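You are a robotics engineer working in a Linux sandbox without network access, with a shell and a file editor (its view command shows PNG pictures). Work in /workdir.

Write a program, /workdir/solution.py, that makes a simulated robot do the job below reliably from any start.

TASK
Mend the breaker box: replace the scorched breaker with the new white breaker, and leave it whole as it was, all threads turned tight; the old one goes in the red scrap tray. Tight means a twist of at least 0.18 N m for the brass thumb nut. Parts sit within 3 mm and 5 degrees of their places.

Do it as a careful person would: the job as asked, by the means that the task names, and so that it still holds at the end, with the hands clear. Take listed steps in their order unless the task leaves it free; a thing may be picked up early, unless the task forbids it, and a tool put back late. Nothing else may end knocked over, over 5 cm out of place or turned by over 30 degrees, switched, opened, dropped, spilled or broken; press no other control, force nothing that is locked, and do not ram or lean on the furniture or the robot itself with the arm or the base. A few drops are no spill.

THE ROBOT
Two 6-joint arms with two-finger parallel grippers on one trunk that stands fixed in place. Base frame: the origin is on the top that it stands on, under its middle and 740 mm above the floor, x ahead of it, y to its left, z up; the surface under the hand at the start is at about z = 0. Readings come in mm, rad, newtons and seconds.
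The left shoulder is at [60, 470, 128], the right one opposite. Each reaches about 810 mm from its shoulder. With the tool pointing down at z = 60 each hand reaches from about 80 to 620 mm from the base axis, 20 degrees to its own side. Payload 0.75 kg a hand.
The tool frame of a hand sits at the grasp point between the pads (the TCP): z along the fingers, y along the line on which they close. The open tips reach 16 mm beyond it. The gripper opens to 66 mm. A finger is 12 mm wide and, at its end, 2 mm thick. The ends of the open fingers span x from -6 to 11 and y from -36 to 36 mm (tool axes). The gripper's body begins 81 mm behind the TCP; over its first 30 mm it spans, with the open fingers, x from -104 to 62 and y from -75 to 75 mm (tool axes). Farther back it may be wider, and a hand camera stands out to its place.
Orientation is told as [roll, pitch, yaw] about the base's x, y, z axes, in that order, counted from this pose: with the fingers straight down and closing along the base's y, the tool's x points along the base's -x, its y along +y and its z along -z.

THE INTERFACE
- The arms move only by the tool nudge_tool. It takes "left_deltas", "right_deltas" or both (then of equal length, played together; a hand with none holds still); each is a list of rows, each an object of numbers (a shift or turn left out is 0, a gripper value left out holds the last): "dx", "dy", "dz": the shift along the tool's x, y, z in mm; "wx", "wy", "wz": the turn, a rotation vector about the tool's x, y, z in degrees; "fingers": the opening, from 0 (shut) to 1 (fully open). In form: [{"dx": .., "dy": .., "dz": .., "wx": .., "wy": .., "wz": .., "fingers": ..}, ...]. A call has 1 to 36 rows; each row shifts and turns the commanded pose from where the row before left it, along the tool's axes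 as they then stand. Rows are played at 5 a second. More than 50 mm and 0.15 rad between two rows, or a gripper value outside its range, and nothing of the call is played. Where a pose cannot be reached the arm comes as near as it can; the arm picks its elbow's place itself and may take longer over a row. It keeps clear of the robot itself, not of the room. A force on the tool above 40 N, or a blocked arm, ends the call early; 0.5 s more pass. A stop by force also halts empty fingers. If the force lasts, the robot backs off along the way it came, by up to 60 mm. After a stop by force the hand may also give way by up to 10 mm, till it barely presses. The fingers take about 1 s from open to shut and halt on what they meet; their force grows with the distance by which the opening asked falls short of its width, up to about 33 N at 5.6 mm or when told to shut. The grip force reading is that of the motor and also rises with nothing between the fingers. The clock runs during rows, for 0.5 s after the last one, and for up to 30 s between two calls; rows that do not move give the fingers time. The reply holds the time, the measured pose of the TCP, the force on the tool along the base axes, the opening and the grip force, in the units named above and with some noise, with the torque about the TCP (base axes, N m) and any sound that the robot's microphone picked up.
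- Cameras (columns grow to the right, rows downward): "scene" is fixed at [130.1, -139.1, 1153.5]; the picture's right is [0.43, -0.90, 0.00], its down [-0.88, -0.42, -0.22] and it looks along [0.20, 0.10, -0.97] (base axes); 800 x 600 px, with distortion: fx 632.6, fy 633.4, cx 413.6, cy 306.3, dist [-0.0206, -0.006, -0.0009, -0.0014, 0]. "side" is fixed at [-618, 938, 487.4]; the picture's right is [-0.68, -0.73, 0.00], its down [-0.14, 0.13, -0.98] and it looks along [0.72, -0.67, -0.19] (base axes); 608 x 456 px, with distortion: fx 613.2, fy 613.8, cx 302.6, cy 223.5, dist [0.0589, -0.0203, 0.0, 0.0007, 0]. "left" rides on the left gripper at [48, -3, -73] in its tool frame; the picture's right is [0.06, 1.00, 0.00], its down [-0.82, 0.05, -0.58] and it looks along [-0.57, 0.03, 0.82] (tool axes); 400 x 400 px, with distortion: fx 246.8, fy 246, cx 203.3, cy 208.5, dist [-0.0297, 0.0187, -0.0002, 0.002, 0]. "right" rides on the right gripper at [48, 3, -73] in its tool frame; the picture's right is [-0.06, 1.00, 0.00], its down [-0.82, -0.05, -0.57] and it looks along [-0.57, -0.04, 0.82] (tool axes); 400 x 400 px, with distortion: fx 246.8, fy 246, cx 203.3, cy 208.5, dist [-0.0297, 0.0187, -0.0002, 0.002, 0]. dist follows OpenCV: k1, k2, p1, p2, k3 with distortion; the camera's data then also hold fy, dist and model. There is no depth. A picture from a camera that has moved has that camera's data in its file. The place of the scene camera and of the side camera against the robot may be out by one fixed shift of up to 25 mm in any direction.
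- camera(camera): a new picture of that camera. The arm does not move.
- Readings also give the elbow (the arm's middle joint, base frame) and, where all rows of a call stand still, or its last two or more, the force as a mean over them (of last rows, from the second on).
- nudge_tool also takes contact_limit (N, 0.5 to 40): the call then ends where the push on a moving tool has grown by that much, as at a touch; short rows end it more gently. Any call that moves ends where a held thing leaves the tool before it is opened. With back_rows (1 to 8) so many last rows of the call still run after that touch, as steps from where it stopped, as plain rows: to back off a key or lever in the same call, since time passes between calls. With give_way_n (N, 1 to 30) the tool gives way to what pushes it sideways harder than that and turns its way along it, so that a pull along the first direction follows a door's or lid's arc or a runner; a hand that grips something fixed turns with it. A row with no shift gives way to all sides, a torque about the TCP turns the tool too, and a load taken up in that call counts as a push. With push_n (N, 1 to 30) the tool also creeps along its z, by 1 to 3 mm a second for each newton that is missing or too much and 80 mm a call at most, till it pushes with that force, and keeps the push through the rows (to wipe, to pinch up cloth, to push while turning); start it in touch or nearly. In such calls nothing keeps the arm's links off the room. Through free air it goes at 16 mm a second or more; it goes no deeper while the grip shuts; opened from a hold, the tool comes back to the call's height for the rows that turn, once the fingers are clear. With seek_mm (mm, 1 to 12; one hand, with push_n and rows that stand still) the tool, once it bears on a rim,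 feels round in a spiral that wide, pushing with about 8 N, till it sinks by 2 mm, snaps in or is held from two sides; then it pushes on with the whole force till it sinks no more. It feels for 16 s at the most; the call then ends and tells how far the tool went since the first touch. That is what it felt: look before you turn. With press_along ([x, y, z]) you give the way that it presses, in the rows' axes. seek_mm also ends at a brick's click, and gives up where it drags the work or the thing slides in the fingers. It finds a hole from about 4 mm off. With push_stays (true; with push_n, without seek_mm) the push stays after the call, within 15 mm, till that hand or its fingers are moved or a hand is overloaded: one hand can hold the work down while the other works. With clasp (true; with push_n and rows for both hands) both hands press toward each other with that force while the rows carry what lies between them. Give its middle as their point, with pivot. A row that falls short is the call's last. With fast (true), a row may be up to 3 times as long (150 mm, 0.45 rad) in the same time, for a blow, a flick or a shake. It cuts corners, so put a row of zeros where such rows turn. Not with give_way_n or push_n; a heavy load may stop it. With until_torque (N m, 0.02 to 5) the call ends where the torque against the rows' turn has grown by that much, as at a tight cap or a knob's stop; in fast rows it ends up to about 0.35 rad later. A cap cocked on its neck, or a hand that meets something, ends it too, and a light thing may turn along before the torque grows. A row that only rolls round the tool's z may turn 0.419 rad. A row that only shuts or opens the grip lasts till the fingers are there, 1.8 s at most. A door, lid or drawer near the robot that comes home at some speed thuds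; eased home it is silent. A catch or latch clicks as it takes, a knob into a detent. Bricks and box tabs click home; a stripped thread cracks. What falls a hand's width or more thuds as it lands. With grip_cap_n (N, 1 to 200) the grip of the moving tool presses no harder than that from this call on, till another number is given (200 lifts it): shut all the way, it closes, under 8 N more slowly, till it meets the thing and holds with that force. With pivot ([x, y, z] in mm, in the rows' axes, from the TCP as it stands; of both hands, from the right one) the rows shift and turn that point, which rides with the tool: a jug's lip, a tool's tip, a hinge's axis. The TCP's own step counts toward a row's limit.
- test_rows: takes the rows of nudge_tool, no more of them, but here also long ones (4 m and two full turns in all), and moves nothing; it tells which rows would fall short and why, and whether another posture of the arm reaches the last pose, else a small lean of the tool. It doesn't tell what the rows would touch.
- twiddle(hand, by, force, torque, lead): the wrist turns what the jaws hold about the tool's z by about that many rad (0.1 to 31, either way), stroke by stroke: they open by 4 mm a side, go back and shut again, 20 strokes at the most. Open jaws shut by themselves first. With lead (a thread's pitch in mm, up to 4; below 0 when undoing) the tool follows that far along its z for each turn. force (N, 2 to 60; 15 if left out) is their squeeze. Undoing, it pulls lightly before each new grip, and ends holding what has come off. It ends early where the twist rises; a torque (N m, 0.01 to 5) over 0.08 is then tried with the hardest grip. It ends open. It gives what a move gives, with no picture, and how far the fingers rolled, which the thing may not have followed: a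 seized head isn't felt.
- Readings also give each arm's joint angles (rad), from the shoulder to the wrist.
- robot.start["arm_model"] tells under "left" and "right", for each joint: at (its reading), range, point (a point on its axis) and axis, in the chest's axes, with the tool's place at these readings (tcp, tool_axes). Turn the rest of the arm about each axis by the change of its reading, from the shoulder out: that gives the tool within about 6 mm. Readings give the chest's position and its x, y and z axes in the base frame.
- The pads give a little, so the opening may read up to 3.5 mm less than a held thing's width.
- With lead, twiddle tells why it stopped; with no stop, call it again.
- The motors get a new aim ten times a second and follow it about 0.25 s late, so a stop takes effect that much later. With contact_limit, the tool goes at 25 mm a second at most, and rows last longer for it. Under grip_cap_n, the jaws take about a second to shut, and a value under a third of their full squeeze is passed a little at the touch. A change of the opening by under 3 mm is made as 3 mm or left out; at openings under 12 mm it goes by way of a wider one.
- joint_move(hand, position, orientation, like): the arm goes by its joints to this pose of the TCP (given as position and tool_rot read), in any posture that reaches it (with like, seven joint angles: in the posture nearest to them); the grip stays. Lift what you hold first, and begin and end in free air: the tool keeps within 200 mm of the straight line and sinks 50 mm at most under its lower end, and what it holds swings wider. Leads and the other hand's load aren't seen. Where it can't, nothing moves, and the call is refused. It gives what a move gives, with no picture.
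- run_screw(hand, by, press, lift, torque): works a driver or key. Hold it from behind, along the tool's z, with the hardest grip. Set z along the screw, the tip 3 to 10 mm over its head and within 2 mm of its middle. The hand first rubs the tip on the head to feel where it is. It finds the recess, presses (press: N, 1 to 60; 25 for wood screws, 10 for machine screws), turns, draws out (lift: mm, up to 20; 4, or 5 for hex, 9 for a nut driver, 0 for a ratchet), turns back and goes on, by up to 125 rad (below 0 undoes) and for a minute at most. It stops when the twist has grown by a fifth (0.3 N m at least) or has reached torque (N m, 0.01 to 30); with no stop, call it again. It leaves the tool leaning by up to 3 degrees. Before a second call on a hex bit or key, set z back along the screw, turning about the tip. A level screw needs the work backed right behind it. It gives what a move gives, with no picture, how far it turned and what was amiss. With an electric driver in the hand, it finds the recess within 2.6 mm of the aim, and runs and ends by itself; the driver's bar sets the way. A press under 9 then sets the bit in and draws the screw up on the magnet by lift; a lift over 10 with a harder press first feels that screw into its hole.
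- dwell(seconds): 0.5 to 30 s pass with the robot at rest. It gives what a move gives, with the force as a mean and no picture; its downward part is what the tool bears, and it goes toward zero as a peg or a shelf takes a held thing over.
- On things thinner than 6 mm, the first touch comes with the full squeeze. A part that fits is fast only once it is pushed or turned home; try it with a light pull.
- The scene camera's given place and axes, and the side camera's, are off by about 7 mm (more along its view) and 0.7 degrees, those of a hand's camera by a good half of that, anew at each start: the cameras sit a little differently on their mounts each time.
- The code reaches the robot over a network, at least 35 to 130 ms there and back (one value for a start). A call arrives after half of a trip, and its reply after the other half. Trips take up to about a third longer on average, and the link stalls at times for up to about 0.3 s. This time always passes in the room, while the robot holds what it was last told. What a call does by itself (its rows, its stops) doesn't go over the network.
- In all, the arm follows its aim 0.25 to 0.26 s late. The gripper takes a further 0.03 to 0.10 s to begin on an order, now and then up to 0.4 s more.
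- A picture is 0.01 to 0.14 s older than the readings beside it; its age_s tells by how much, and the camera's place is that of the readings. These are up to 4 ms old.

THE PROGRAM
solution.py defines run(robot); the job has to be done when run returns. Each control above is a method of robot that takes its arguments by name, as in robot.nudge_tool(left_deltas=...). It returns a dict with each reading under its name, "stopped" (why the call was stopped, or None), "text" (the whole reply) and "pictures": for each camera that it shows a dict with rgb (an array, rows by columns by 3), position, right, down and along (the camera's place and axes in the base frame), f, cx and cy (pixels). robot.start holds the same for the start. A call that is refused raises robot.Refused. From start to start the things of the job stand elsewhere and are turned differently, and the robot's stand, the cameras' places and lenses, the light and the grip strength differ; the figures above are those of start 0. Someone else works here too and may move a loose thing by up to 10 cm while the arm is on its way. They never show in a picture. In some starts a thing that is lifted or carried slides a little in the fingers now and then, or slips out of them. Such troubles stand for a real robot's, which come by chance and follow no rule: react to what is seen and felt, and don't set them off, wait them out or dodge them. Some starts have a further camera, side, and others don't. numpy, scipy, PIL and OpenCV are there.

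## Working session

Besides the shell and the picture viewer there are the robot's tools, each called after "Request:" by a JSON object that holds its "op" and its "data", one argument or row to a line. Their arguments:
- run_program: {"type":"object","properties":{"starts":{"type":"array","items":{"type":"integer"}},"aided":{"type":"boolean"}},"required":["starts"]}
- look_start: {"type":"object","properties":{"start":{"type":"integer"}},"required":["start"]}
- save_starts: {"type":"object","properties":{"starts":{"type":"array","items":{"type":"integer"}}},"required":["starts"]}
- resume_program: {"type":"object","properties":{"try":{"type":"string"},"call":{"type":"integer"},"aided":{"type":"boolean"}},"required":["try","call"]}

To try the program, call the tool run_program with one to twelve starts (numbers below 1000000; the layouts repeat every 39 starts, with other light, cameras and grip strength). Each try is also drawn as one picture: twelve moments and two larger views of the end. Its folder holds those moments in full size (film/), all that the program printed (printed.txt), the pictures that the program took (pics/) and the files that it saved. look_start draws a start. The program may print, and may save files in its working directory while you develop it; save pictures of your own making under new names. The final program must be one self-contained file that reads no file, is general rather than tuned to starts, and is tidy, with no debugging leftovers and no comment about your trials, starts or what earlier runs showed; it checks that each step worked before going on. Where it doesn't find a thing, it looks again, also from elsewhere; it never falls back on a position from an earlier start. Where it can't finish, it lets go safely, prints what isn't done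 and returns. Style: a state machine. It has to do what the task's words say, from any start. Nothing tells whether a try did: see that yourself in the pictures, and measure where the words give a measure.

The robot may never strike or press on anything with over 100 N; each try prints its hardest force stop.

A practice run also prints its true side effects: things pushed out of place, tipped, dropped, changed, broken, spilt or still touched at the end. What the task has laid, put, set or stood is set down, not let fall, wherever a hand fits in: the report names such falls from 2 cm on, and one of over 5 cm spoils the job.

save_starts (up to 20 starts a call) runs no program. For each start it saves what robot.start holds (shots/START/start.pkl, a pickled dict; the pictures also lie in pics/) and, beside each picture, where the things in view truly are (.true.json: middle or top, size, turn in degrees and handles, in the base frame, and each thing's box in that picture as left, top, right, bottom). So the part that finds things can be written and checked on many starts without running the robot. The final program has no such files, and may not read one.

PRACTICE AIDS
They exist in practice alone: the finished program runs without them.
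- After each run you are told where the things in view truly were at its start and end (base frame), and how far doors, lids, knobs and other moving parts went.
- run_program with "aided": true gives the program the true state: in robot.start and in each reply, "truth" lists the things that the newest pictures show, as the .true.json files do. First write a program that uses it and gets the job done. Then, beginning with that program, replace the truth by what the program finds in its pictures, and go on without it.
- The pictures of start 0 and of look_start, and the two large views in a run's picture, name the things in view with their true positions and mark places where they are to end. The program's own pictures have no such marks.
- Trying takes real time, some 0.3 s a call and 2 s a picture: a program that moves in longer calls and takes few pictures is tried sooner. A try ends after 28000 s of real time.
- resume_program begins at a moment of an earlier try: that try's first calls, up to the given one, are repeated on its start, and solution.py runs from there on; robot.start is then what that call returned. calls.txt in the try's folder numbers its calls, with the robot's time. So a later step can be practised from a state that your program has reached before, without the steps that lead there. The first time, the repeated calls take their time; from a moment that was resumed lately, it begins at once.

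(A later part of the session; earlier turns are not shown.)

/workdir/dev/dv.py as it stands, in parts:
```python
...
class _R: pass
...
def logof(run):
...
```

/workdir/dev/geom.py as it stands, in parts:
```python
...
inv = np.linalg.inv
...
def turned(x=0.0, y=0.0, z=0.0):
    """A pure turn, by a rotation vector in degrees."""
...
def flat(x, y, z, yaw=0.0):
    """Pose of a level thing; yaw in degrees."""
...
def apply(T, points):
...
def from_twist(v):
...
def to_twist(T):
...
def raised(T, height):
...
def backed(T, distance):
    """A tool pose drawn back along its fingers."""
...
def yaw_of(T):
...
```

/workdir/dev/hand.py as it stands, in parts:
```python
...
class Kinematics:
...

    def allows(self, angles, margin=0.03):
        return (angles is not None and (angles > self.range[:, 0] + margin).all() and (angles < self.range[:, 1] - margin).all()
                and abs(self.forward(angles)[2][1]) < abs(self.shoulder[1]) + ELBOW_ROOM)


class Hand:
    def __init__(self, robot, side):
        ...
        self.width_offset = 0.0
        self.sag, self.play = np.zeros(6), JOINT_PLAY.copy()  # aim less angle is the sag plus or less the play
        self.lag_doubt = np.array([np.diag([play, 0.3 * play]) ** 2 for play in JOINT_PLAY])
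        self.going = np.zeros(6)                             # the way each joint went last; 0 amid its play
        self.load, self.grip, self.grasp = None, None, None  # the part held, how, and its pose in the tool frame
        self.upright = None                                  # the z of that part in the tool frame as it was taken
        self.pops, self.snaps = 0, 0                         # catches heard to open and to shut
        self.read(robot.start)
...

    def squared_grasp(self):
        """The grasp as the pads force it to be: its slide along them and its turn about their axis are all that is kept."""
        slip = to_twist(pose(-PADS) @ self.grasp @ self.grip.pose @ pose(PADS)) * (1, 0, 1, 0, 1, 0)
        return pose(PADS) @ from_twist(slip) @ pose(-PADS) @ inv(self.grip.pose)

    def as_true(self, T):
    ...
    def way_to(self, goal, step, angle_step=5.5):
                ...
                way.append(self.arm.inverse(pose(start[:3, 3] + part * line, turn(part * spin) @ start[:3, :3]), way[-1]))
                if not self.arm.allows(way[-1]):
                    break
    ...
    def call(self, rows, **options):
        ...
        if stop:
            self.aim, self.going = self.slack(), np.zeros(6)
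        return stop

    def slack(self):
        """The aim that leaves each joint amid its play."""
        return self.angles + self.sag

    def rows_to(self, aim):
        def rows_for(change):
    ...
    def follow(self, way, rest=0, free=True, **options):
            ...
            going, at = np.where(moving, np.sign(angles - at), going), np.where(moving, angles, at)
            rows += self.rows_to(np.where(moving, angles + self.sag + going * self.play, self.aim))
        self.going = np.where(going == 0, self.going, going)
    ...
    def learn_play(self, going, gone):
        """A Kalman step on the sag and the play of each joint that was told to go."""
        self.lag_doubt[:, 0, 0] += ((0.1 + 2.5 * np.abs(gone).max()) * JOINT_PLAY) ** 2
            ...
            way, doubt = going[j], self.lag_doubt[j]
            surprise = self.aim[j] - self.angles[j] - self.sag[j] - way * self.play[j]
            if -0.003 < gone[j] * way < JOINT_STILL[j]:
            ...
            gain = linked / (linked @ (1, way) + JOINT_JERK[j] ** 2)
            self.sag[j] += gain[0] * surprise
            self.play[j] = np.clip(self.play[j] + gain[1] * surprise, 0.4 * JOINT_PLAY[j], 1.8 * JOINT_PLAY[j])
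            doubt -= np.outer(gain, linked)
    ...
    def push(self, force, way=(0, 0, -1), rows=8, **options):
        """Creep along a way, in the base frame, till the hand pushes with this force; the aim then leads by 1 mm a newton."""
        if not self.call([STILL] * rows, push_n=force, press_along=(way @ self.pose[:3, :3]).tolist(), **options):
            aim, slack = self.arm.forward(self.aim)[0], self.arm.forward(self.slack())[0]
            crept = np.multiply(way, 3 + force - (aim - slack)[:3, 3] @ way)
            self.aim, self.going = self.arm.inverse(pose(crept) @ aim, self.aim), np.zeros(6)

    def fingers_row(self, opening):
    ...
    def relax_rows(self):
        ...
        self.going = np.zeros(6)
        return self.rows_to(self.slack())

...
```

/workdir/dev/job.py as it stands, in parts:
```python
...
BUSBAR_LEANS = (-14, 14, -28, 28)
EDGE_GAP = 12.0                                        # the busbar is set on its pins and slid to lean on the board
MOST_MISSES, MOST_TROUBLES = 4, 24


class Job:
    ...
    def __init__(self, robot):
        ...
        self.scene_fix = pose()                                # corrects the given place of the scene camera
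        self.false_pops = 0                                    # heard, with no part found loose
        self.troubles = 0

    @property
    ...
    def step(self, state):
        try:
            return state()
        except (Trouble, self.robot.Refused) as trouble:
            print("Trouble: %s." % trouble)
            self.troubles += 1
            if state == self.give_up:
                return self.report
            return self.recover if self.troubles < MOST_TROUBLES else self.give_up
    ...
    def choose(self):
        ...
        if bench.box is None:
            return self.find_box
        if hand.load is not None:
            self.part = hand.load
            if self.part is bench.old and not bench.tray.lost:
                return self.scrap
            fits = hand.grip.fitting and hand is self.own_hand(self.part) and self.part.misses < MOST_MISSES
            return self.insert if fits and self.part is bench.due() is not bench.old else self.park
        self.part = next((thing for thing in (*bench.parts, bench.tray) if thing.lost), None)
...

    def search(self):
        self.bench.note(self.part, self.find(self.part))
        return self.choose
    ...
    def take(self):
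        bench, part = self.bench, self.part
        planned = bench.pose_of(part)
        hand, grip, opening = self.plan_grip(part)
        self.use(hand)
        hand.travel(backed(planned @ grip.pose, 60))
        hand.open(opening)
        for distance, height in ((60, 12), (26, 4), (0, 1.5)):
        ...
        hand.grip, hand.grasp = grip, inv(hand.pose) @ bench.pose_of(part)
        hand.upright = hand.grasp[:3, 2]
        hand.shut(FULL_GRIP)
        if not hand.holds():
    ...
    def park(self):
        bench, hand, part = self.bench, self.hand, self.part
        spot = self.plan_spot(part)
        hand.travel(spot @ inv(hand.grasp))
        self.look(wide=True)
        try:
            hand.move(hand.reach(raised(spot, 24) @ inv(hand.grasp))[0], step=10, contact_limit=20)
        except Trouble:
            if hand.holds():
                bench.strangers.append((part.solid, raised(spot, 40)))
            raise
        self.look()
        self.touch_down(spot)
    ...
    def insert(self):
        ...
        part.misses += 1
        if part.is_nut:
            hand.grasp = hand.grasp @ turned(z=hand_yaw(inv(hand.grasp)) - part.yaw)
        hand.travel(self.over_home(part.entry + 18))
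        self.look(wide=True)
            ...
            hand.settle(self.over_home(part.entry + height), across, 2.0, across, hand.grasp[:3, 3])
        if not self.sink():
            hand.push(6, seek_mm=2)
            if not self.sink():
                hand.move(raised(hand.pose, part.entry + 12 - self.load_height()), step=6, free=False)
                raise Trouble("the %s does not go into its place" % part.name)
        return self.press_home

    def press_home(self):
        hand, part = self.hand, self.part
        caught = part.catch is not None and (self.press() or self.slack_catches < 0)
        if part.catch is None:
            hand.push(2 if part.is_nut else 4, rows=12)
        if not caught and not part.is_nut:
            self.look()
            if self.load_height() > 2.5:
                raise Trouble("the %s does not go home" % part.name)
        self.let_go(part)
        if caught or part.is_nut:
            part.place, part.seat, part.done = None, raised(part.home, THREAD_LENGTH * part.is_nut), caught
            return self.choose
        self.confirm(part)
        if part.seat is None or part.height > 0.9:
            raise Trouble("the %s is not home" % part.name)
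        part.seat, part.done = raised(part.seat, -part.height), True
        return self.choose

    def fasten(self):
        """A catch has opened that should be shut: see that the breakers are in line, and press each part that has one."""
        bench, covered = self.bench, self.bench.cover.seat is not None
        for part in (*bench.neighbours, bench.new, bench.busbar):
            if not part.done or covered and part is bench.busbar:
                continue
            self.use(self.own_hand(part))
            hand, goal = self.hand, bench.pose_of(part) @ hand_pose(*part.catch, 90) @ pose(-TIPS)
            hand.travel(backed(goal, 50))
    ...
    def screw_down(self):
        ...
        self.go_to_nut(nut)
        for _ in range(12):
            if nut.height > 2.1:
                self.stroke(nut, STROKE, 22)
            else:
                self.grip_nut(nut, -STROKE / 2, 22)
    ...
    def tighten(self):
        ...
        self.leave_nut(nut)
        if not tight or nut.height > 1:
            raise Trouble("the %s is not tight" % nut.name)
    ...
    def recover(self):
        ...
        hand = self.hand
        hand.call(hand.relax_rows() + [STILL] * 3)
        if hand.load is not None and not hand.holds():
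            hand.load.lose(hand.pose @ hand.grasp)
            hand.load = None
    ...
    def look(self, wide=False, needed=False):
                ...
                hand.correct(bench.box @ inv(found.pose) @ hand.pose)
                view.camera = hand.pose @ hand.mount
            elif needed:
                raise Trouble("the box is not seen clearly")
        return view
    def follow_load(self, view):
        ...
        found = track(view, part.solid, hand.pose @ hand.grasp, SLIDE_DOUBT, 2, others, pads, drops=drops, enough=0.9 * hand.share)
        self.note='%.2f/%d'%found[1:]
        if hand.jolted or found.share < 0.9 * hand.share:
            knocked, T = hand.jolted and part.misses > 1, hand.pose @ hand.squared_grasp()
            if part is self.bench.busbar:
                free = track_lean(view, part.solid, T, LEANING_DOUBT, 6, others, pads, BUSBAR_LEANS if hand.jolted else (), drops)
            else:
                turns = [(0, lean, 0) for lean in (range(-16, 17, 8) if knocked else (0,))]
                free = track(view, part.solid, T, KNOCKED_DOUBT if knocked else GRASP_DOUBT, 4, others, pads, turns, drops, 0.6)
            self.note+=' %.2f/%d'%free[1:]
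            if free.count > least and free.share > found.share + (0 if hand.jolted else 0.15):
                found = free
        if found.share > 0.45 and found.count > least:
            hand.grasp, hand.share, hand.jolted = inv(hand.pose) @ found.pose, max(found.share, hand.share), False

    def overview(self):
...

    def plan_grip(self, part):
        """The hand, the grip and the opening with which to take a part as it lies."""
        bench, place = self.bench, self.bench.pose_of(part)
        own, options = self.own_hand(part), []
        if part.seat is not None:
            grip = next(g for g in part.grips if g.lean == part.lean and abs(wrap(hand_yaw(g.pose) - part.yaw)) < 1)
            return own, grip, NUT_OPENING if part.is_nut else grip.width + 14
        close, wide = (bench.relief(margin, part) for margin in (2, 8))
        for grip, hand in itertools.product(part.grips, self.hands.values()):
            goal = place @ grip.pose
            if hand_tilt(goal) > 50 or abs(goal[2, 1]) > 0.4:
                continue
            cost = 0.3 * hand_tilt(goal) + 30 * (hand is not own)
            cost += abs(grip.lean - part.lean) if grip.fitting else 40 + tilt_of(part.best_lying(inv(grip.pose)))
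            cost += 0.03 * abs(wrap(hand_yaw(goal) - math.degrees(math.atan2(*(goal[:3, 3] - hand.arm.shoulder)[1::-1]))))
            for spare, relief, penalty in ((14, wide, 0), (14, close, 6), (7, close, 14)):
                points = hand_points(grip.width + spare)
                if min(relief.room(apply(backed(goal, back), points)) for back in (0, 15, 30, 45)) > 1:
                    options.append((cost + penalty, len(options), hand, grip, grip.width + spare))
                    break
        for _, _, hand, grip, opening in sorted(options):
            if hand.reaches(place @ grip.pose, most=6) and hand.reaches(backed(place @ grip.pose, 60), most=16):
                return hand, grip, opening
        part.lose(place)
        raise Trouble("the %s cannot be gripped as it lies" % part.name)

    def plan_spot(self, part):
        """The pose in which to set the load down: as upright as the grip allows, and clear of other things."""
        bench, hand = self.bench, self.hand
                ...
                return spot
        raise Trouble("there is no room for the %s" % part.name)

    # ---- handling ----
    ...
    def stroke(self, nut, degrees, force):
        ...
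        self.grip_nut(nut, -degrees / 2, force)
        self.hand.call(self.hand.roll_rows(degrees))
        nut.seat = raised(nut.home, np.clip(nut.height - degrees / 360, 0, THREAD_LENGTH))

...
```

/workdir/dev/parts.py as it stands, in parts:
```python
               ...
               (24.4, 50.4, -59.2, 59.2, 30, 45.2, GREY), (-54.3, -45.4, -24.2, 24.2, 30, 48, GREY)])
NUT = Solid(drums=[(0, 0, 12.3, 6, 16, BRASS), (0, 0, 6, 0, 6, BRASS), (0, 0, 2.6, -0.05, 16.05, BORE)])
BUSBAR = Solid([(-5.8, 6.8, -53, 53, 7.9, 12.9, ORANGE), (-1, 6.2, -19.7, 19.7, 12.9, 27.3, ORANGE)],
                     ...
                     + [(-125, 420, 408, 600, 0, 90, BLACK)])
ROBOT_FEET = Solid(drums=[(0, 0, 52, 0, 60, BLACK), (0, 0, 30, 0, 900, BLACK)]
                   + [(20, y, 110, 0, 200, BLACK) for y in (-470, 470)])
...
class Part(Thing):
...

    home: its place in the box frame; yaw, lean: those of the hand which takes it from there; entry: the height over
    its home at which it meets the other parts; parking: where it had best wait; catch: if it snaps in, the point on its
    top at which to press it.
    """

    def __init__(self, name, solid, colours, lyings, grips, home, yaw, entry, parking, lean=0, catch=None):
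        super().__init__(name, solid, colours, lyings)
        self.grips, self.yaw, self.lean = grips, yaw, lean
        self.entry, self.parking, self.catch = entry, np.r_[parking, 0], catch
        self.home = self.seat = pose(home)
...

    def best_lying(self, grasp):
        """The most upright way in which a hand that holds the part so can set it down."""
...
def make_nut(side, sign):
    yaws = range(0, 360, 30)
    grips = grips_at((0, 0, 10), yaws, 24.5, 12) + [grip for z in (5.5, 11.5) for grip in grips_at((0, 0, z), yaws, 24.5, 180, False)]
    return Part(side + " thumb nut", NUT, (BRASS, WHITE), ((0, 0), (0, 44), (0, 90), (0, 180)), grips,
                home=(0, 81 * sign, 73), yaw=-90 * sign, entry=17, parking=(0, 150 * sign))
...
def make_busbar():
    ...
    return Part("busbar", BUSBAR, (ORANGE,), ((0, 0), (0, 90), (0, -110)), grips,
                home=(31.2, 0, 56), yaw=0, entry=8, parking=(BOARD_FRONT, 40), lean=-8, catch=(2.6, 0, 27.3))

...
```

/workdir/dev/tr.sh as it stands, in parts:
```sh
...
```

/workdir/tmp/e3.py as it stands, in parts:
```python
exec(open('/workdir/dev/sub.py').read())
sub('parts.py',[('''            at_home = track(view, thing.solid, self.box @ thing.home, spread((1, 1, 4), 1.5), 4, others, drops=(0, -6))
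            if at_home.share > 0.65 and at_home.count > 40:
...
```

View /workdir/tmp/a.png

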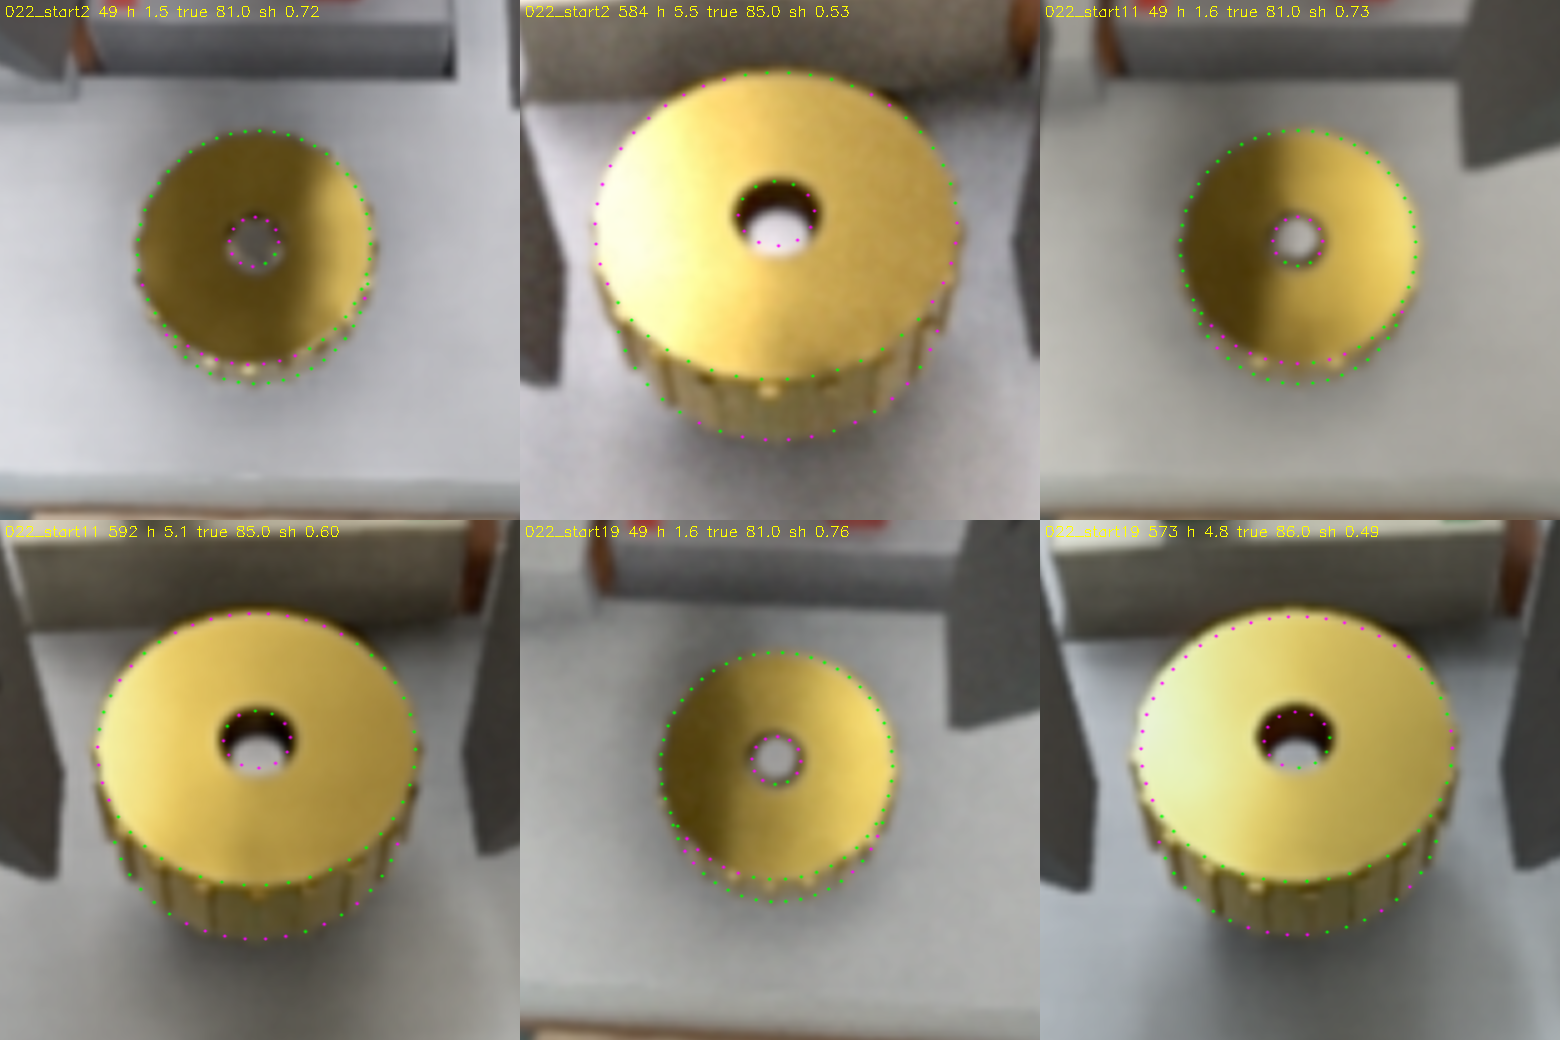

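```bash
cd /workdir; python3 - <<'E'
exec(open('dev/sub.py').read())
sub('parts.py',[("(0, 0, 12.3, 6, 16, BRASS), (0, 0, 6, 0, 6, BRASS), (0, 0, 2.6, -0.05, 16.05, BORE)","(0, 0, 12.5, 6, 16, BRASS), (0, 0, 6, 0, 6, BRASS), (0, 0, 2.9, -0.05, 16.05, BORE)")])
E
time python3 tmp/n1.py 022_start2 022_start11 022_start19 022_start21 022_start22 022_start23 022_start38 022_start12; time python3 tmp/h.py nut v
```

```text
2  ul 0.3/0(7) -0.0/0(7) 6.3/6(6) | ur 0.6/0(6) 0.4/0(6) 6.3/6(6) | sr 6.4/6(6) 5.5/5(7) 4.6/4(6) 3.9/3(6) 2.8/2(5) 1.9/2(6) 1.3/1(5) | tr 0.5/0(6) 0.5/0(7) | sl 6.0/6(7) 5.1/5(6) 4.2/4(6) 3.2/3(6) 2.3/2(7) 1.8/2(6) 0.7/1(6) | tl -0.1/0(6) -0.1/0(6)
11  ul 0.4/0(7) 0.1/0(8) 5.9/6(8) | ur 0.1/0(7) 0.1/0(7) 6.3/6(7) | sr 6.1/6(7) 5.2/5(6) 4.3/4(6) 3.4/3(5) 2.4/2(6) 1.6/2(6) 1.0/1(6) | tr 0.2/0(6) 0.0/0(7) | sl 5.9/6(8) 5.1/5(6) 4.1/4(6) 3.1/3(7) 2.4/2(7) 1.8/2(7) 0.9/1(6) | tl 0.1/0(6) -0.1/0(7)
19  ul 0.3/0(8) 0.1/0(7) 5.9/6(7) | ur 0.1/0(7) 0.0/0(6) 6.6/6(6) | sr 6.0/6(6) 5.6/6(6) 5.0/5(6) 4.4/4(5) 3.6/3(5) 2.7/3(5) 1.7/2(5) 0.8/1(5) | tr -0.2/0(5) -0.1/0(6) | sl 6.2/6(8) 5.1/5(6) 4.2/4(6) 3.3/3(7) 2.4/2(7) 1.6/2(7) 0.9/1(7) | tl 0.2/0(7) 0.2/0(8)
21  ul -0.1/0(6) 0.2/0(7) 6.1/6(7) | ur 0.4/0(5) 0.4/0(6) 6.4/6(5) | sr 6.4/6(6) 5.4/5(5) 4.3/4(4) 3.6/3(5) 2.7/2(5) 1.9/2(5) 1.1/1(5) | tr 0.4/0(4) 0.5/0(6) | sl 5.9/6(8) 5.1/5(6) 4.1/4(7) 3.4/3(7) 2.2/2(7) 1.4/2(7) 0.7/1(6) | tl -0.3/0(6) -0.1/0(7)
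22  ul 0.6/0(7) 0.1/0(7) 6.0/6(8) | ur 0.3/0(8) 0.2/0(7) 6.6/6(6) | sr 5.5/6(7) 5.7/6(6) 4.9/5(6) 4.5/4(6) 3.4/3(6) 2.2/3(6) 1.9/2(6) 0.4/1(6) | tr -0.1/0(6) -0.4/0(6) | sl 6.9/6(8) 6.1/5(7) 5.0/4(7) 4.0/3(7) 3.5/2(5) 2.4/1(7) 2.0/1(5) 1.2/0(7) | sl 0.8/0(7) | tl 0.9/0(5) 1.0/0(7)
23  ul 0.8/0(6) 0.4/0(7) 6.3/6(7) | ur -0.0/0(6) 0.2/0(6) 6.4/6(7) | sr 6.2/6(5) 5.2/5(6) 4.2/4(5) 3.4/3(5) 2.6/2(5) 1.6/2(5) 0.8/1(5) | tr -0.1/0(5) -0.1/0(6) | sl 6.2/6(8) 5.0/5(6) 4.3/4(6) 3.5/3(6) 2.8/2(7) 1.8/2(7) 1.0/1(6) | tl 0.3/0(6) 0.3/0(7)
38  ul 0.3/0(7) 0.0/0(7) 6.4/6(8) | ur -0.3/0(6) 0.2/0(6) 6.4/6(6) | sr 6.3/6(6) 5.4/5(6) 4.6/4(6) 3.7/3(6) 2.7/2(6) 1.8/2(6) 1.1/1(6) | tr 0.3/0(6) 0.3/0(7) | sl 6.1/6(8) 5.0/5(6) 4.2/4(6) 3.4/3(7) 2.3/2(6) 1.4/2(7) 0.6/1(7) | tl -0.2/0(6) -0.3/0(7)
12  ul -0.1/0(7) 0.1/0(7) 6.2/6(7) | ur 0.2/0(7) 0.5/0(6) 6.5/6(6) | sr 6.6/6(7) 5.4/5(6) 4.7/4(6) 3.7/3(5) 3.0/2(5) 1.9/2(5) 0.7/1(6) | tr 0.3/0(5) 0.5/0(7) | sl 6.3/6(7) 4.9/5(7) 4.1/4(6) 3.3/3(7) 2.3/2(7) 1.6/2(7) 0.8/1(7) | tl -0.1/0(7) 0.1/0(7)
nut 154 mean [-0.1 -0.1  0.7 -0.6] sd [0.9 0.7 0.8 1.4] >2: [ 8  0 10] >3.5: [0 0 0 5] cpu/look 0.91
021 33 left 801(1 1 -0|11)
021 35 left 688(-3 0 2|-1) 689(-3 0 2|-1) 702(-3 1 2|-1) 709(-3 1 3|0)
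real	1m11.291s
user	2m7.776s
sys	0m0.875s

real	1m26.842s
user	2m47.492s
sys	0m1.073s
```

```bash
cd /workdir; dev/tr.sh 022 900
```

```text
022_start11: [insert:busbar 361] busbar does not go into its place. [insert:cover 463] right hand was stopped: stopped in row 5 (right hand): held thing left tool; commanded pose is now measured one. [report: 931] The breaker box is mended. 
022_start12: [insert:busbar 376] busbar does not go into its place. [report: 868] The breaker box is mended. 
022_start17: [insert:cover 439] right hand was stopped: stopped in row 6 (right hand): held thing left tool; commanded pose is now measured one. [insert:right 542] right hand was stopped: stopped in row 5 (right hand): held thing left tool; commanded pose is now measured one. [search:right 545] right thumb nut was not found. [search:right 594] right thumb nut was not found. [search:right 644] right thumb nut was not found. [search:right 691] right thumb nut was not found. [search:right 732] right thumb nut was not found. [take:right 800] right thumb nut is not where it was. [take:right 813] right thumb nut cannot be gripped as it lies. [take:right 821] right thumb nut cannot be gripped as it lies. [take:right 829] right thumb nut cannot be gripped as it lies. [take:right 837] right thumb nut cannot be gripped as it lies. [take:right 845] right thumb nut cannot be gripped as it lies. [take:right 853] 
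022_start18: [report: 815] The breaker box is mended. 
022_start19: [report: 867] The breaker box is mended. 
022_start2: [press_home:cover 446] cover does not go home. [press_home:cover 481] cover does not go home. [report: 924] The breaker box is mended. 
022_start20: [press_home:busbar 392] busbar does not go home. [press_home:busbar 425] busbar does not go home. [press_home:busbar 471] busbar does not go home. [insert:cover 614] cover does not go into its place. [insert:cover 648] cover does not go into its place. [press_home:cover 729] cover does not go home. [screw_down:right 827] hand has come off right thumb nut. [report: 1179] The breaker box is mended. 
022_start21: [take:left 666] left thumb nut is not where it was. [report: 864] The breaker box is mended. 
022_start22: [press_home:cover 520] cover is not home. [insert:cover 543] cover does not go into its place. [insert:left 867] left hand was stopped: stopped in row 5 (left hand): held thing left tool; commanded pose is now measured one. [take:left 876] left thumb nut cannot be gripped as it lies. [screw_down:left 969] hand has come off left thumb nut. [report: 1086] The breaker box is mended. 
022_start23: [report: 844] The breaker box is mended. 
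022_start38: [report: 838] The breaker box is mended. 
022_start9: [insert:cover 433] cover does not go into its place. [insert:cover 469] cover does not go into its place. [insert:cover 516] cover does not go into its place. [press_home:cover 587] cover does not go home. [park:cover 591] right hand cannot reach its goal. [park:cover 595] there is no room for cover. [park:cover 596] there is no room for cover. [park:cover 597] there is no room for cover. [park:cover 598] there is no room for cover. [park:cover 599] there is no room for cover. [park:cover 600] there is no room for cover. [park:cover 601] there is no room for cover. [park:cover 602] there is no room for cover. [park:cover 603] there is no room for cover. [park:cover 604] there is no room for cover. [park:cover 605] there is no room for cover. [park:cover 606] there is no room for cover. [park:cover 607] there is no room for cover. [park:cover 608] there is no room for cover. [park:cover 6
```

```bash
cd /workdir; python3 - <<'E'
exec(open('dev/sub.py').read())
sub('hand.py',[
("""    def allows(self, angles, margin=0.03):
        return (angles is not None and (angles > self.range[:, 0] + margin).all() and (angles < self.range[:, 1] - margin).all()
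                and abs(self.forward(angles)[2][1]) < abs(self.shoulder[1]) + ELBOW_ROOM)
""","""    def allows(self, angles, elbow_room=ELBOW_ROOM):
        return (angles is not None and (angles > self.range[:, 0] + 0.03).all() and (angles < self.range[:, 1] - 0.03).all()
                and abs(self.forward(angles)[2][1]) < abs(self.shoulder[1]) + elbow_room)
"""),
("                if not self.arm.allows(way[-1]):","                if not self.arm.allows(way[-1], ELBOW_ROOM + 15):"),
("""        self.sag, self.play = np.zeros(6), JOINT_PLAY.copy()  # aim less angle is the sag plus or less the play
        self.lag_doubt = np.array([np.diag([play, 0.3 * play]) ** 2 for play in JOINT_PLAY])
""","""        self.play = JOINT_PLAY.copy()                        # by this much a moving joint trails its aim
        self.lag_doubt = np.array([np.diag([play, 0.3 * play]) ** 2 for play in JOINT_PLAY])    # of each aim and play
"""),
("""        self.upright = None                                  # the z of that part in the tool frame as it was taken
""","""        self.share = 0.0                                     # of that part's edges, the most that a picture has shown
        self.jolted, self.knocked = False, False             # whether it may have turned since, a little or a lot
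"""),
("""    def squared_grasp(self):
        \"\"\"The grasp as the pads force it to be: its slide along them and its turn about their axis are all that is kept.\"\"\"
        slip = to_twist(pose(-PADS) @ self.grasp @ self.grip.pose @ pose(PADS)) * (1, 0, 1, 0, 1, 0)
        return pose(PADS) @ from_twist(slip) @ pose(-PADS) @ inv(self.grip.pose)
""","""    def slip(self):
        \"\"\"The twist about the pads by which the load lies otherwise than its grip was planned.\"\"\"
        return to_twist(pose(-PADS) @ self.grasp @ self.grip.pose @ pose(PADS))

    def squared_grasp(self):
        \"\"\"The grasp as the pads force it to be: its slide along them and its turn about their axis are all that is kept.\"\"\"
        return pose(PADS) @ from_twist(self.slip() * (1, 0, 1, 0, 1, 0)) @ pose(-PADS) @ inv(self.grip.pose)
"""),
("            self.aim, self.going = self.slack(), np.zeros(6)\n","            self.aim, self.going = self.angles.copy(), np.zeros(6)\n"),
('''    def slack(self):
        """The aim that leaves each joint amid its play."""
        return self.angles + self.sag

''',''),
("angles + self.sag + going * self.play","angles + going * self.play"),
("A Kalman step on the sag and the play","A Kalman step on the aim, which is never read, and the play"),
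("self.aim[j] - self.angles[j] - self.sag[j] - way","self.aim[j] - self.angles[j] - way"),
("            self.sag[j] += gain[0] * surprise\n","            self.aim[j] -= gain[0] * surprise\n"),
("""            aim, slack = self.arm.forward(self.aim)[0], self.arm.forward(self.slack())[0]
            crept = np.multiply(way, 3 + force - (aim - slack)[:3, 3] @ way)
            self.aim, self.going = self.arm.inverse(pose(crept) @ aim, self.aim), np.zeros(6)
""","""            aim = self.arm.forward(self.aim)[0]
            crept = np.multiply(way, 6 + force - (aim - self.reading)[:3, 3] @ way)
            self.aim, self.going = self.arm.inverse(pose(crept) @ aim, self.aim), np.zeros(6)
            self.lag_doubt[:, 0, 0] += (0.5 * JOINT_PLAY) ** 2
"""),
("        return self.rows_to(self.slack())","        return self.rows_to(self.angles.copy())"),
])
E
grep -n "sag\|slack()" dev/*.py; cat > tmp/p1.py <<'E'
# how far the aim estimate is off after pushes: look at sag change across episodes
exec(open('/workdir/dev/dv.py').read())
for run in ('022_start18','022_start19','022_start23'):
    log,marks=logof(run)
    for m in marks:
        th,hs,d,side,part=pickle.loads(m[2]); h=hs[side]; r=_R(); K=Kinematics({**marks[0][3]},side)
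        a=K.forward(h['angles']+h['sag'])[0][:3,3]-K.forward(h['angles'])[0][:3,3]
        print(m[0][:14],side[0],a.round(0),end=' | ')
    print('\n')
E
python3 tmp/p1.py | cut -c1-1800
```

```text
dev/mont.py:2:# usage: mont.py out cols scale files...
prepare: r [0. 0. 0.] | find_box: r [-0.  1.  2.] | search:new r [ 1. -1.  3.] | search:scrap r [ 1. -2.  1.] | unscrew:left r [ 1. -1.  3.] | take:left l [-0. -0.  1.] | lift:left l [ 0. -1.  2.] | park:left l [ 0. -2.  4.] | unscrew:right l [ 0. -1.  5.] | take:right r [1. 1. 5.] | lift:right r [1. 1. 3.] | park:right r [1. 1. 4.] | take:cover r [2. 0. 3.] | lift:cover r [ 1. -0.  6.] | park:cover r [1. 0. 7.] | take:busbar r [ 1. -0.  5.] | lift:busbar r [ 2.  1. 10.] | park:busbar r [1. 1. 9.] | take:scorched r [ 0. -0. 11.] | lift:scorched r [ 0.  0. 14.] | scrap:scorched r [-1. -2. 14.] | take:new r [ 2. -1. 11.] | lift:new r [ 3. -1. 17.] | insert:new r [ 3. -1. 17.] | press_home:new r [ 3.  2. 19.] | take:busbar r [ 2. -1. 22.] | lift:busbar r [ 0.  1. 27.] | insert:busbar r [-0. -1. 27.] | press_home:bus r [ 1.  1. 27.] | take:cover r [ 1.  1. 30.] | lift:cover r [-0.  1. 32.] | insert:cover r [-0. -2. 32.] | press_home:cov r [ 2.  3. 36.] | take:right r [ 0. -0. 37.] | lift:right r [ 5.  2. 39.] | insert:right r [ 3. -1. 40.] | press_home:rig r [ 2. -0. 36.] | screw_down:rig r [ 0. -3. 35.] | tighten:right r [ 1. -2. 38.] | take:left r [-1. -3. 35.] | lift:left l [ 2. -1.  7.] | insert:left l [ 1. -1.  8.] | press_home:lef l [ 2. -3.  8.] | screw_down:lef l [ 1. -0.  4.] | tighten:left l [-1.  1.  4.] | finish: l [0. 0. 2.] | report: r [-0. -3. 36.] | end r [-0. -3. 36.] | 

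prepare: r [0. 0. 0.] | find_box: r [0. 0. 1.] | search:new r [ 1. -3.  8.] | search:scrap r [-1.  1.  2.] | unscrew:left r [ 0. -1.  2.] | take:left l [-2.  2.  7.] | lift:left l [-0. -2.  9.] | park:left l [-1. -2.  9.] | unscrew:right l [-1. -3. 11.] | take:right r [-1. -0.  2.] | lift:right r [-1.  1.  3.] | park:right r [-1.  1.  3.] | take:cover r [ 0. -0.  5.] | lift:cover r [-2.  1.  9.] | park:cover r [-1.  0.  9.] | take:busbar r [-2. -1.  6.] | lift:busbar r [-0.  1. 12.] | park:busbar r [-1.  0. 11.] | take:scorched r [-2.  2. 15.] | lift:scorched r [-1.  0. 18.] | scrap:scorched r [-1. -1. 18.] | take:new r [ 0. -0. 15.] | lift:new r [-0.  1. 18.] | insert:new r [-1. -0. 18.] | press_home:new r [ 2.  4. 27.] | take:busbar r [ 0.  1. 29.] | lift:busbar r [-2.  2. 33.] | insert:busbar r [-2.  1. 33.] | press_home:bus r [-0.  0. 33.] | take:cover r [-1. -0. 35.] | lift:cover r [-3.  2. 37.] | insert:cover r [-3. -1. 37.] | press_home:cov r [ 1.  2. 43.] | take:right r [ 1. -1. 44.] | lift:right r [ 4.  2. 47.] | insert:right r [ 1. -1. 48.] | press_home:rig r [ 2.  2. 48.] | screw_down:rig r [-0. -1. 48.] | tighten:right r [ 1.  0. 52.] | take:left r [ 2.  1. 54.] | lift:left l [-1. -2. 13.] | insert:left l [-1. -2. 13.] | press_home:lef l [ 1. -1. 13.] | screw_down:lef l [ 0. -1. 16.] | tighten:left l [ 0. -2. 21.] | finish: l [ 0. -1. 21.] | report: r [-1. -3. 50.] | end r [-1. -3. 50.] | 

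prepare: r [0. 0. 0.] | find_box: r [1. 0. 3.] | search:new r [-1. -1.  9.] | search:scrap r [0. 0. 1.] | unscrew:left r [0. 0. 2.] | take:left l [-1. -1. -1.] | lift:left l [ 1. -1.  0.] | park:left l [ 1. -1.  3.] | unscrew:right l [ 0. -2.  5.] | take:right r [-1. -0.  3.] | lift:right r [-0.  0.  4.] | park:right r [-0. -0.  5.] | take:cover r [1. 1. 5.] | lift:cover r [-2.  1.  9.] | park:cover r [-2.  0.  9.] | take:busbar r [-2. -0.  4.] | lift:busbar r [-0.  1.  8.] | park:busbar r [0. 2. 9.] | take:scorched r [-3.  1. 12.] | lift:scorched r [-3.  2. 14.] | scrap:scorched r [-3. -0. 17.] | take:new r [ 0. -0. 12.] | lift:new r [-2.  1. 14.] | insert:new r [-2.  0. 14.] | press_home:new r [-1.  5. 20.] | take:busbar r [-2.  3. 25.] | lift:busbar r [-3.  3. 28.] | insert:busbar r [-4.  2. 28.] | press_home:bus r [-2.  4. 27.] | take:cover r [-3.  4. 29.] | lift:cover r [-3.  7. 31.] | insert:cover r [-4.  4. 32.] | press_home:cov r [-1.  8. 37.] | take:right r [-2.  5. 38.] | lift:right r [ 3.  6. 41.] | insert:right r [ 1.  5. 41.] | press_home:rig r [-0.  6. 39.] | screw_down:rig r [-1.  5. 39.] | tighten:right r [ 0.  6. 42.] | take:left r [-1.  6. 43.] | lift:left l [1. 0. 8.] | insert:left l [0. 0. 8.] | press_home:lef l [ 1. -2. 10.] | screw_down:lef l [ 1. -0. 11.] | tighten:left l [ 1. -3. 11.] | finish: l [ 2. -3. 11.] | report: r [-1.  4. 36.] | end r [-1.  4. 36.] | 
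```

```bash
cd /workdir; python3 - <<'E'
exec(open('dev/sub.py').read())
sub('hand.py',[("np.multiply(way, 6 + force","np.multiply(way, 7 + force"),
 ("the aim then leads by 1 mm a newton.","the aim then leads by 7 mm and 1 more a newton."),
 ('''"""Creep along a way, in the base frame, till the hand pushes with this force; the aim''','''"""Creep along a way in the base frame till the hand pushes so hard; the aim''')])
sub('parts.py',[
("""    yaws = range(0, 360, 30)
    grips = grips_at((0, 0, 10), yaws, 24.5, 12) + [grip for z in (5.5, 11.5) for grip in grips_at((0, 0, z), yaws, 24.5, 180, False)]
""","""    grips = grips_at((0, 0, 10), (-90 * sign,), 24.5, 12)
    grips += [grip for z in (7.5, 11.5) for grip in grips_at((0, 0, z), (-90 * sign,), 24.5, 180, False)]
"""),
("parking=(BOARD_FRONT, 40), lean=-8, catch","parking=(BOARD_FRONT, 40), catch"),
("""    home: its place in the box frame; yaw, lean: those of the hand which takes it from there; entry: the height over
    its home at which it meets the other parts; parking: where it had best wait; catch: if it snaps in, the point on its
    top at which to press it.
""","""    home: its place in the box frame; yaw: that of the hand which takes it from there; entry: the height over its home
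    at which it meets the other parts; parking: where it had best wait; catch: if it snaps in, the point on its top at
    which to press it.
"""),
("entry, parking, lean=0, catch=None):","entry, parking, catch=None):"),
("        self.grips, self.yaw, self.lean = grips, yaw, lean\n","        self.grips, self.yaw = grips, yaw\n"),
('''    def best_lying(self, grasp):''','''    def alike(self, T):
        """The poses that look the same as T; of a round part, the first has its x level."""
        level = math.degrees(math.atan2(-T[2, 0], T[2, 1]))
        return [T @ turned(z=level + spin) for spin in range(0, 360, 30)] if self.is_nut else [T]

    def best_lying(self, grasp):'''),
])
sub('job.py',[
("MOST_MISSES, MOST_TROUBLES = 4, 24\n","MOST_MISSES, MOST_TROUBLES, MOST_STEPS = 4, 24, 400\n"),
("""        self.false_pops = 0                                    # heard, with no part found loose
        self.troubles = 0
""","""        self.false_pops = 0                                    # those heard with no part loose, less those not heard
        self.box_missed = 0                                    # close looks in a row that did not show the box
        self.steps, self.troubles = 0, 0
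"""),
("""        try:
            return state()
        except (Trouble, self.robot.Refused) as trouble:
""","""        self.steps += 1
        try:
            return self.give_up() if self.steps == MOST_STEPS else state()
        except (Trouble, self.robot.Refused) as trouble:
"""),
("""            if state == self.give_up:
""","""            if state == self.give_up or self.steps >= MOST_STEPS:
"""),
("""            return self.find_box
        if hand.load is not None:
""","""            return self.find_box
        if self.box_missed > 1:
            return self.check_box
        if hand.load is not None:
"""),
("""            fits = hand.grip.fitting and hand is self.own_hand(self.part) and self.part.misses < MOST_MISSES
""","""            tries = MOST_MISSES if abs(math.degrees(hand.slip()[4])) < 10 else 1
            fits = hand.grip.fitting and hand is self.own_hand(self.part) and self.part.misses < tries
"""),
('''    def search(self):
''','''    def check_box(self):
        """The hand's camera has lost the box: see from above whether it has been moved."""
        bench, overview = self.bench, self.overview()
        guesses = [bench.box @ turned(z=yaw) for yaw in range(-30, 31, 5)]
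        found = align(overview, bench.assembly(), guesses, spread((25, 25, 1), (0.3, 0.3, 4)), 120, [(BOARD, bench.box)])
        if merit(found) > 0.45 and max(apart(found.pose, bench.box)) > 5:
            bench.case.place = flat(*found.pose[:2, 3], 0, yaw_of(found.pose))
        self.hand.correct(self.hand.reading)
        self.box_missed = 0
        return self.choose

    def search(self):
'''),
("""        planned = bench.pose_of(part)
        hand, grip, opening = self.plan_grip(part)
        self.use(hand)
""","""        hand, grip, opening = self.plan_grip(part)
        planned = bench.pose_of(part)
        self.use(hand)
"""),
("""        hand.upright = hand.grasp[:3, 2]
""","""        hand.share, hand.jolted, hand.knocked = 0.0, True, False
"""),
("""        spot = self.plan_spot(part)
        hand.travel(spot @ inv(hand.grasp))
        self.look(wide=True)
        try:
            hand.move(hand.reach(raised(spot, 24) @ inv(hand.grasp))[0], step=10, contact_limit=20)
        except Trouble:
            if hand.holds():
                bench.strangers.append((part.solid, raised(spot, 40)))
            raise
""","""        spot = self.plan_spot(part)
        hand.travel(spot @ inv(hand.grasp))
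        self.look(wide=True)
        try:
            hand.move(hand.reach(raised(spot, 24) @ inv(hand.grasp))[0], step=10, contact_limit=20)
        except Trouble:
            if hand.holds():
                bench.strangers.append((STRANGER, spot))
            raise
"""),
("""        if part.is_nut:
            hand.grasp = hand.grasp @ turned(z=hand_yaw(inv(hand.grasp)) - part.yaw)
""","""        self.false_pops += min(self.slack_catches, 0)
"""),
("""        if not self.sink():
            hand.push(6, seek_mm=2)
            if not self.sink():
                hand.move(raised(hand.pose, part.entry + 12 - self.load_height()), step=6, free=False)
                raise Trouble("the %s does not go into its place" % part.name)
        return self.press_home
""","""        if self.sink():
            return self.press_home
        if part is not self.bench.cover or self.load_height() < STUD_TIPS:
            hand.push(6, seek_mm=2)
            if self.sink():
                return self.press_home
        hand.move(raised(hand.pose, part.entry + 12 - self.load_height()), step=6, free=False)
        raise Trouble("the %s does not go into its place" % part.name)
"""),
("EDGE_GAP = 12.0 ","STUD_TIPS = 18.0                                       # a cover that sticks higher stands on the studs\nEDGE_GAP = 12.0 "),
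("""            self.press()
            hand.move(backed(goal, 30), step=6)
""","""            self.press(self.slack_catches - 1)
            hand.move(backed(goal, 30), step=6)
"""),
("""        for _ in range(12):
            if nut.height > 2.1:
                self.stroke(nut, STROKE, 22)
""","""        reckoned = nut.height
        for _ in range(12):
            if nut.height > (2.1 if reckoned > 2.1 else 3.2):
                self.stroke(nut, STROKE, 22)
                reckoned -= STROKE / 360
"""),
("        if not tight or nut.height > 1:","        if not tight or nut.height > 1.5:"),
("""        hand.call(hand.relax_rows() + [STILL] * 3)
""","""        hand.call(hand.relax_rows() + [STILL] * 3)
        hand.jolted = hand.knocked = True
"""),
("""                view.camera = hand.pose @ hand.mount
            elif needed:
""","""                view.camera, self.box_missed = hand.pose @ hand.mount, 0
            elif needed:
                self.box_missed += 1
"""),
("""        self.note='%.2f/%d'%found[1:]
""",""),
("""            self.note+=' %.2f/%d'%free[1:]
""",""),
("""            knocked, T = hand.jolted and part.misses > 1, hand.pose @ hand.squared_grasp()
""","""            T = hand.pose @ hand.squared_grasp()
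"""),
("""                turns = [(0, lean, 0) for lean in (range(-16, 17, 8) if knocked else (0,))]
                free = track(view, part.solid, T, KNOCKED_DOUBT if knocked else GRASP_DOUBT, 4, others, pads, turns, drops, 0.6)
""","""                doubt, leans = (KNOCKED_DOUBT, range(-16, 17, 8)) if hand.knocked else (GRASP_DOUBT, (0,))
                free = track(view, part.solid, T, doubt, 4, others, pads, [(0, lean, 0) for lean in leans], drops, 0.6)
"""),
("""            hand.grasp, hand.share, hand.jolted = inv(hand.pose) @ found.pose, max(found.share, hand.share), False
""","""            hand.grasp, hand.share = inv(hand.pose) @ found.pose, max(found.share, hand.share)
            hand.jolted = hand.knocked = False
"""),
("""        self.hand.call(self.hand.roll_rows(degrees))
""","""        if self.hand.call(self.hand.roll_rows(degrees)):
            raise Trouble("the %s does not turn freely" % nut.name)
"""),
("""        raise Trouble("there is no room for the %s" % part.name)
""","""        bench.strangers, part.misses = [], 0
        raise Trouble("there is no room for the %s" % part.name)
"""),
])
redef('job.py','press_home','''
    def press_home(self):
        bench, hand, part = self.bench, self.hand, self.part
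        caught = part.catch is not None and self.press(-1)
        if part.catch is None:
            hand.push(2 if part.is_nut else 4, rows=12)
        if not caught and not part.is_nut:
            self.look()
            if self.load_height() > (6 if part.catch is None else 2.5):
                raise Trouble("the %s does not go home" % part.name)
        self.let_go(part)
        if part.is_nut:
            part.place, part.seat = None, raised(part.home, THREAD_LENGTH)
            return self.choose
        hand.move(hand.reach(backed(hand.pose, 25), hand.angles)[0], step=10)
        hand.open(FULL_OPENING)
        if caught:
            part.place = bench.box @ part.home
            self.spot(part, self.look(), needed=False)
            bench.note(part, part.place)
        else:
            self.confirm(part)
        if part.seat is None or part.height > 0.9 and not caught:
            raise Trouble("the %s is not home" % part.name)
        part.seat, part.done = raised(part.seat, -part.height), True
        return self.choose
''')
redef('job.py','press','''
    def press(self, slack):
        """Push harder and harder till no more than so many catches are slack, and ease off; tells whether that came."""
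        for force in (10, 16, 23, 30):
            if self.slack_catches > slack:
                self.hand.push(force)
        self.hand.push(1)
        return self.slack_catches <= slack
''')
redef('job.py','plan_grip','''
    def plan_grip(self, part):
        """The hand, the grip and the opening with which to take a part as it lies."""
        bench, own, options = self.bench, self.own_hand(part), []
        if part.seat is not None:
            grip = next(g for g in part.grips if g.lean == 0 and abs(wrap(hand_yaw(g.pose) - part.yaw)) < 1)
            return own, grip, NUT_OPENING if part.is_nut else grip.width + 14
        bare, close, wide = (bench.relief(margin, part) for margin in (0, 2, 8))
        sunk = np.clip(bare.at(apply(part.place, [part.middle]))[0] - apply(part.place, part.corners)[:, 2].min(), 0, 12)
        for place, grip, hand in itertools.product(part.alike(raised(part.place, sunk)), part.grips, self.hands.values()):
            goal = place @ grip.pose
            if hand_tilt(goal) > 50 or abs(goal[2, 1]) > 0.4:
                continue
            cost = 0.3 * hand_tilt(goal) + 40 * abs(goal[2, 1]) + 30 * (hand is not own)
            cost += abs(grip.lean) if grip.fitting else 40 + tilt_of(part.best_lying(inv(grip.pose)))
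            cost += 0.03 * abs(wrap(hand_yaw(goal) - math.degrees(math.atan2(*(goal[:3, 3] - hand.arm.shoulder)[1::-1]))))
            for spare, relief, penalty in ((14, wide, 0), (14, close, 6), (7, close, 14)):
                points = hand_points(grip.width + spare)
                if min(relief.room(apply(backed(goal, back), points)) for back in (0, 15, 30, 45)) > 1:
                    options.append((cost + penalty, len(options), place, hand, grip, grip.width + spare))
                    break
        for _, _, place, hand, grip, opening in sorted(options):
            if hand.reaches(place @ grip.pose, most=6) and hand.reaches(backed(place @ grip.pose, 60), most=16):
                part.place = raised(place, -sunk)
                return hand, grip, opening
        part.lose(part.place)
        raise Trouble("the %s cannot be gripped as it lies" % part.name)
''')
sub('parts.py',[("ROBOT_FEET = ","STRANGER = Solid(drums=[(0, 0, 30, 0, 60, BLACK)])\nROBOT_FEET = ")])
E
grep -n "\.lean\b" dev/job.py dev/parts.py dev/xl.py; dev/bx.sh && echo ok
```

```text
dev/job.py:484:            grip = next(g for g in part.grips if g.lean == 0 and abs(wrap(hand_yaw(g.pose) - part.yaw)) < 1)
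dev/job.py:493:            cost += abs(grip.lean) if grip.fitting else 40 + tilt_of(part.best_lying(inv(grip.pose)))
dev/xl.py:74:    t0=time.process_time(); h,g,o=_pg(self,part); dbg('   grip',h.side,'lean',g.lean,g.fitting,'open',o,'tilt %.0f yaw %.0f'%(hand_tilt(self.bench.pose_of(part)@g.pose),hand_yaw(self.bench.pose_of(part)@g.pose)),'%.1fs'%(time.process_time()-t0)); return h,g,o
ok
```

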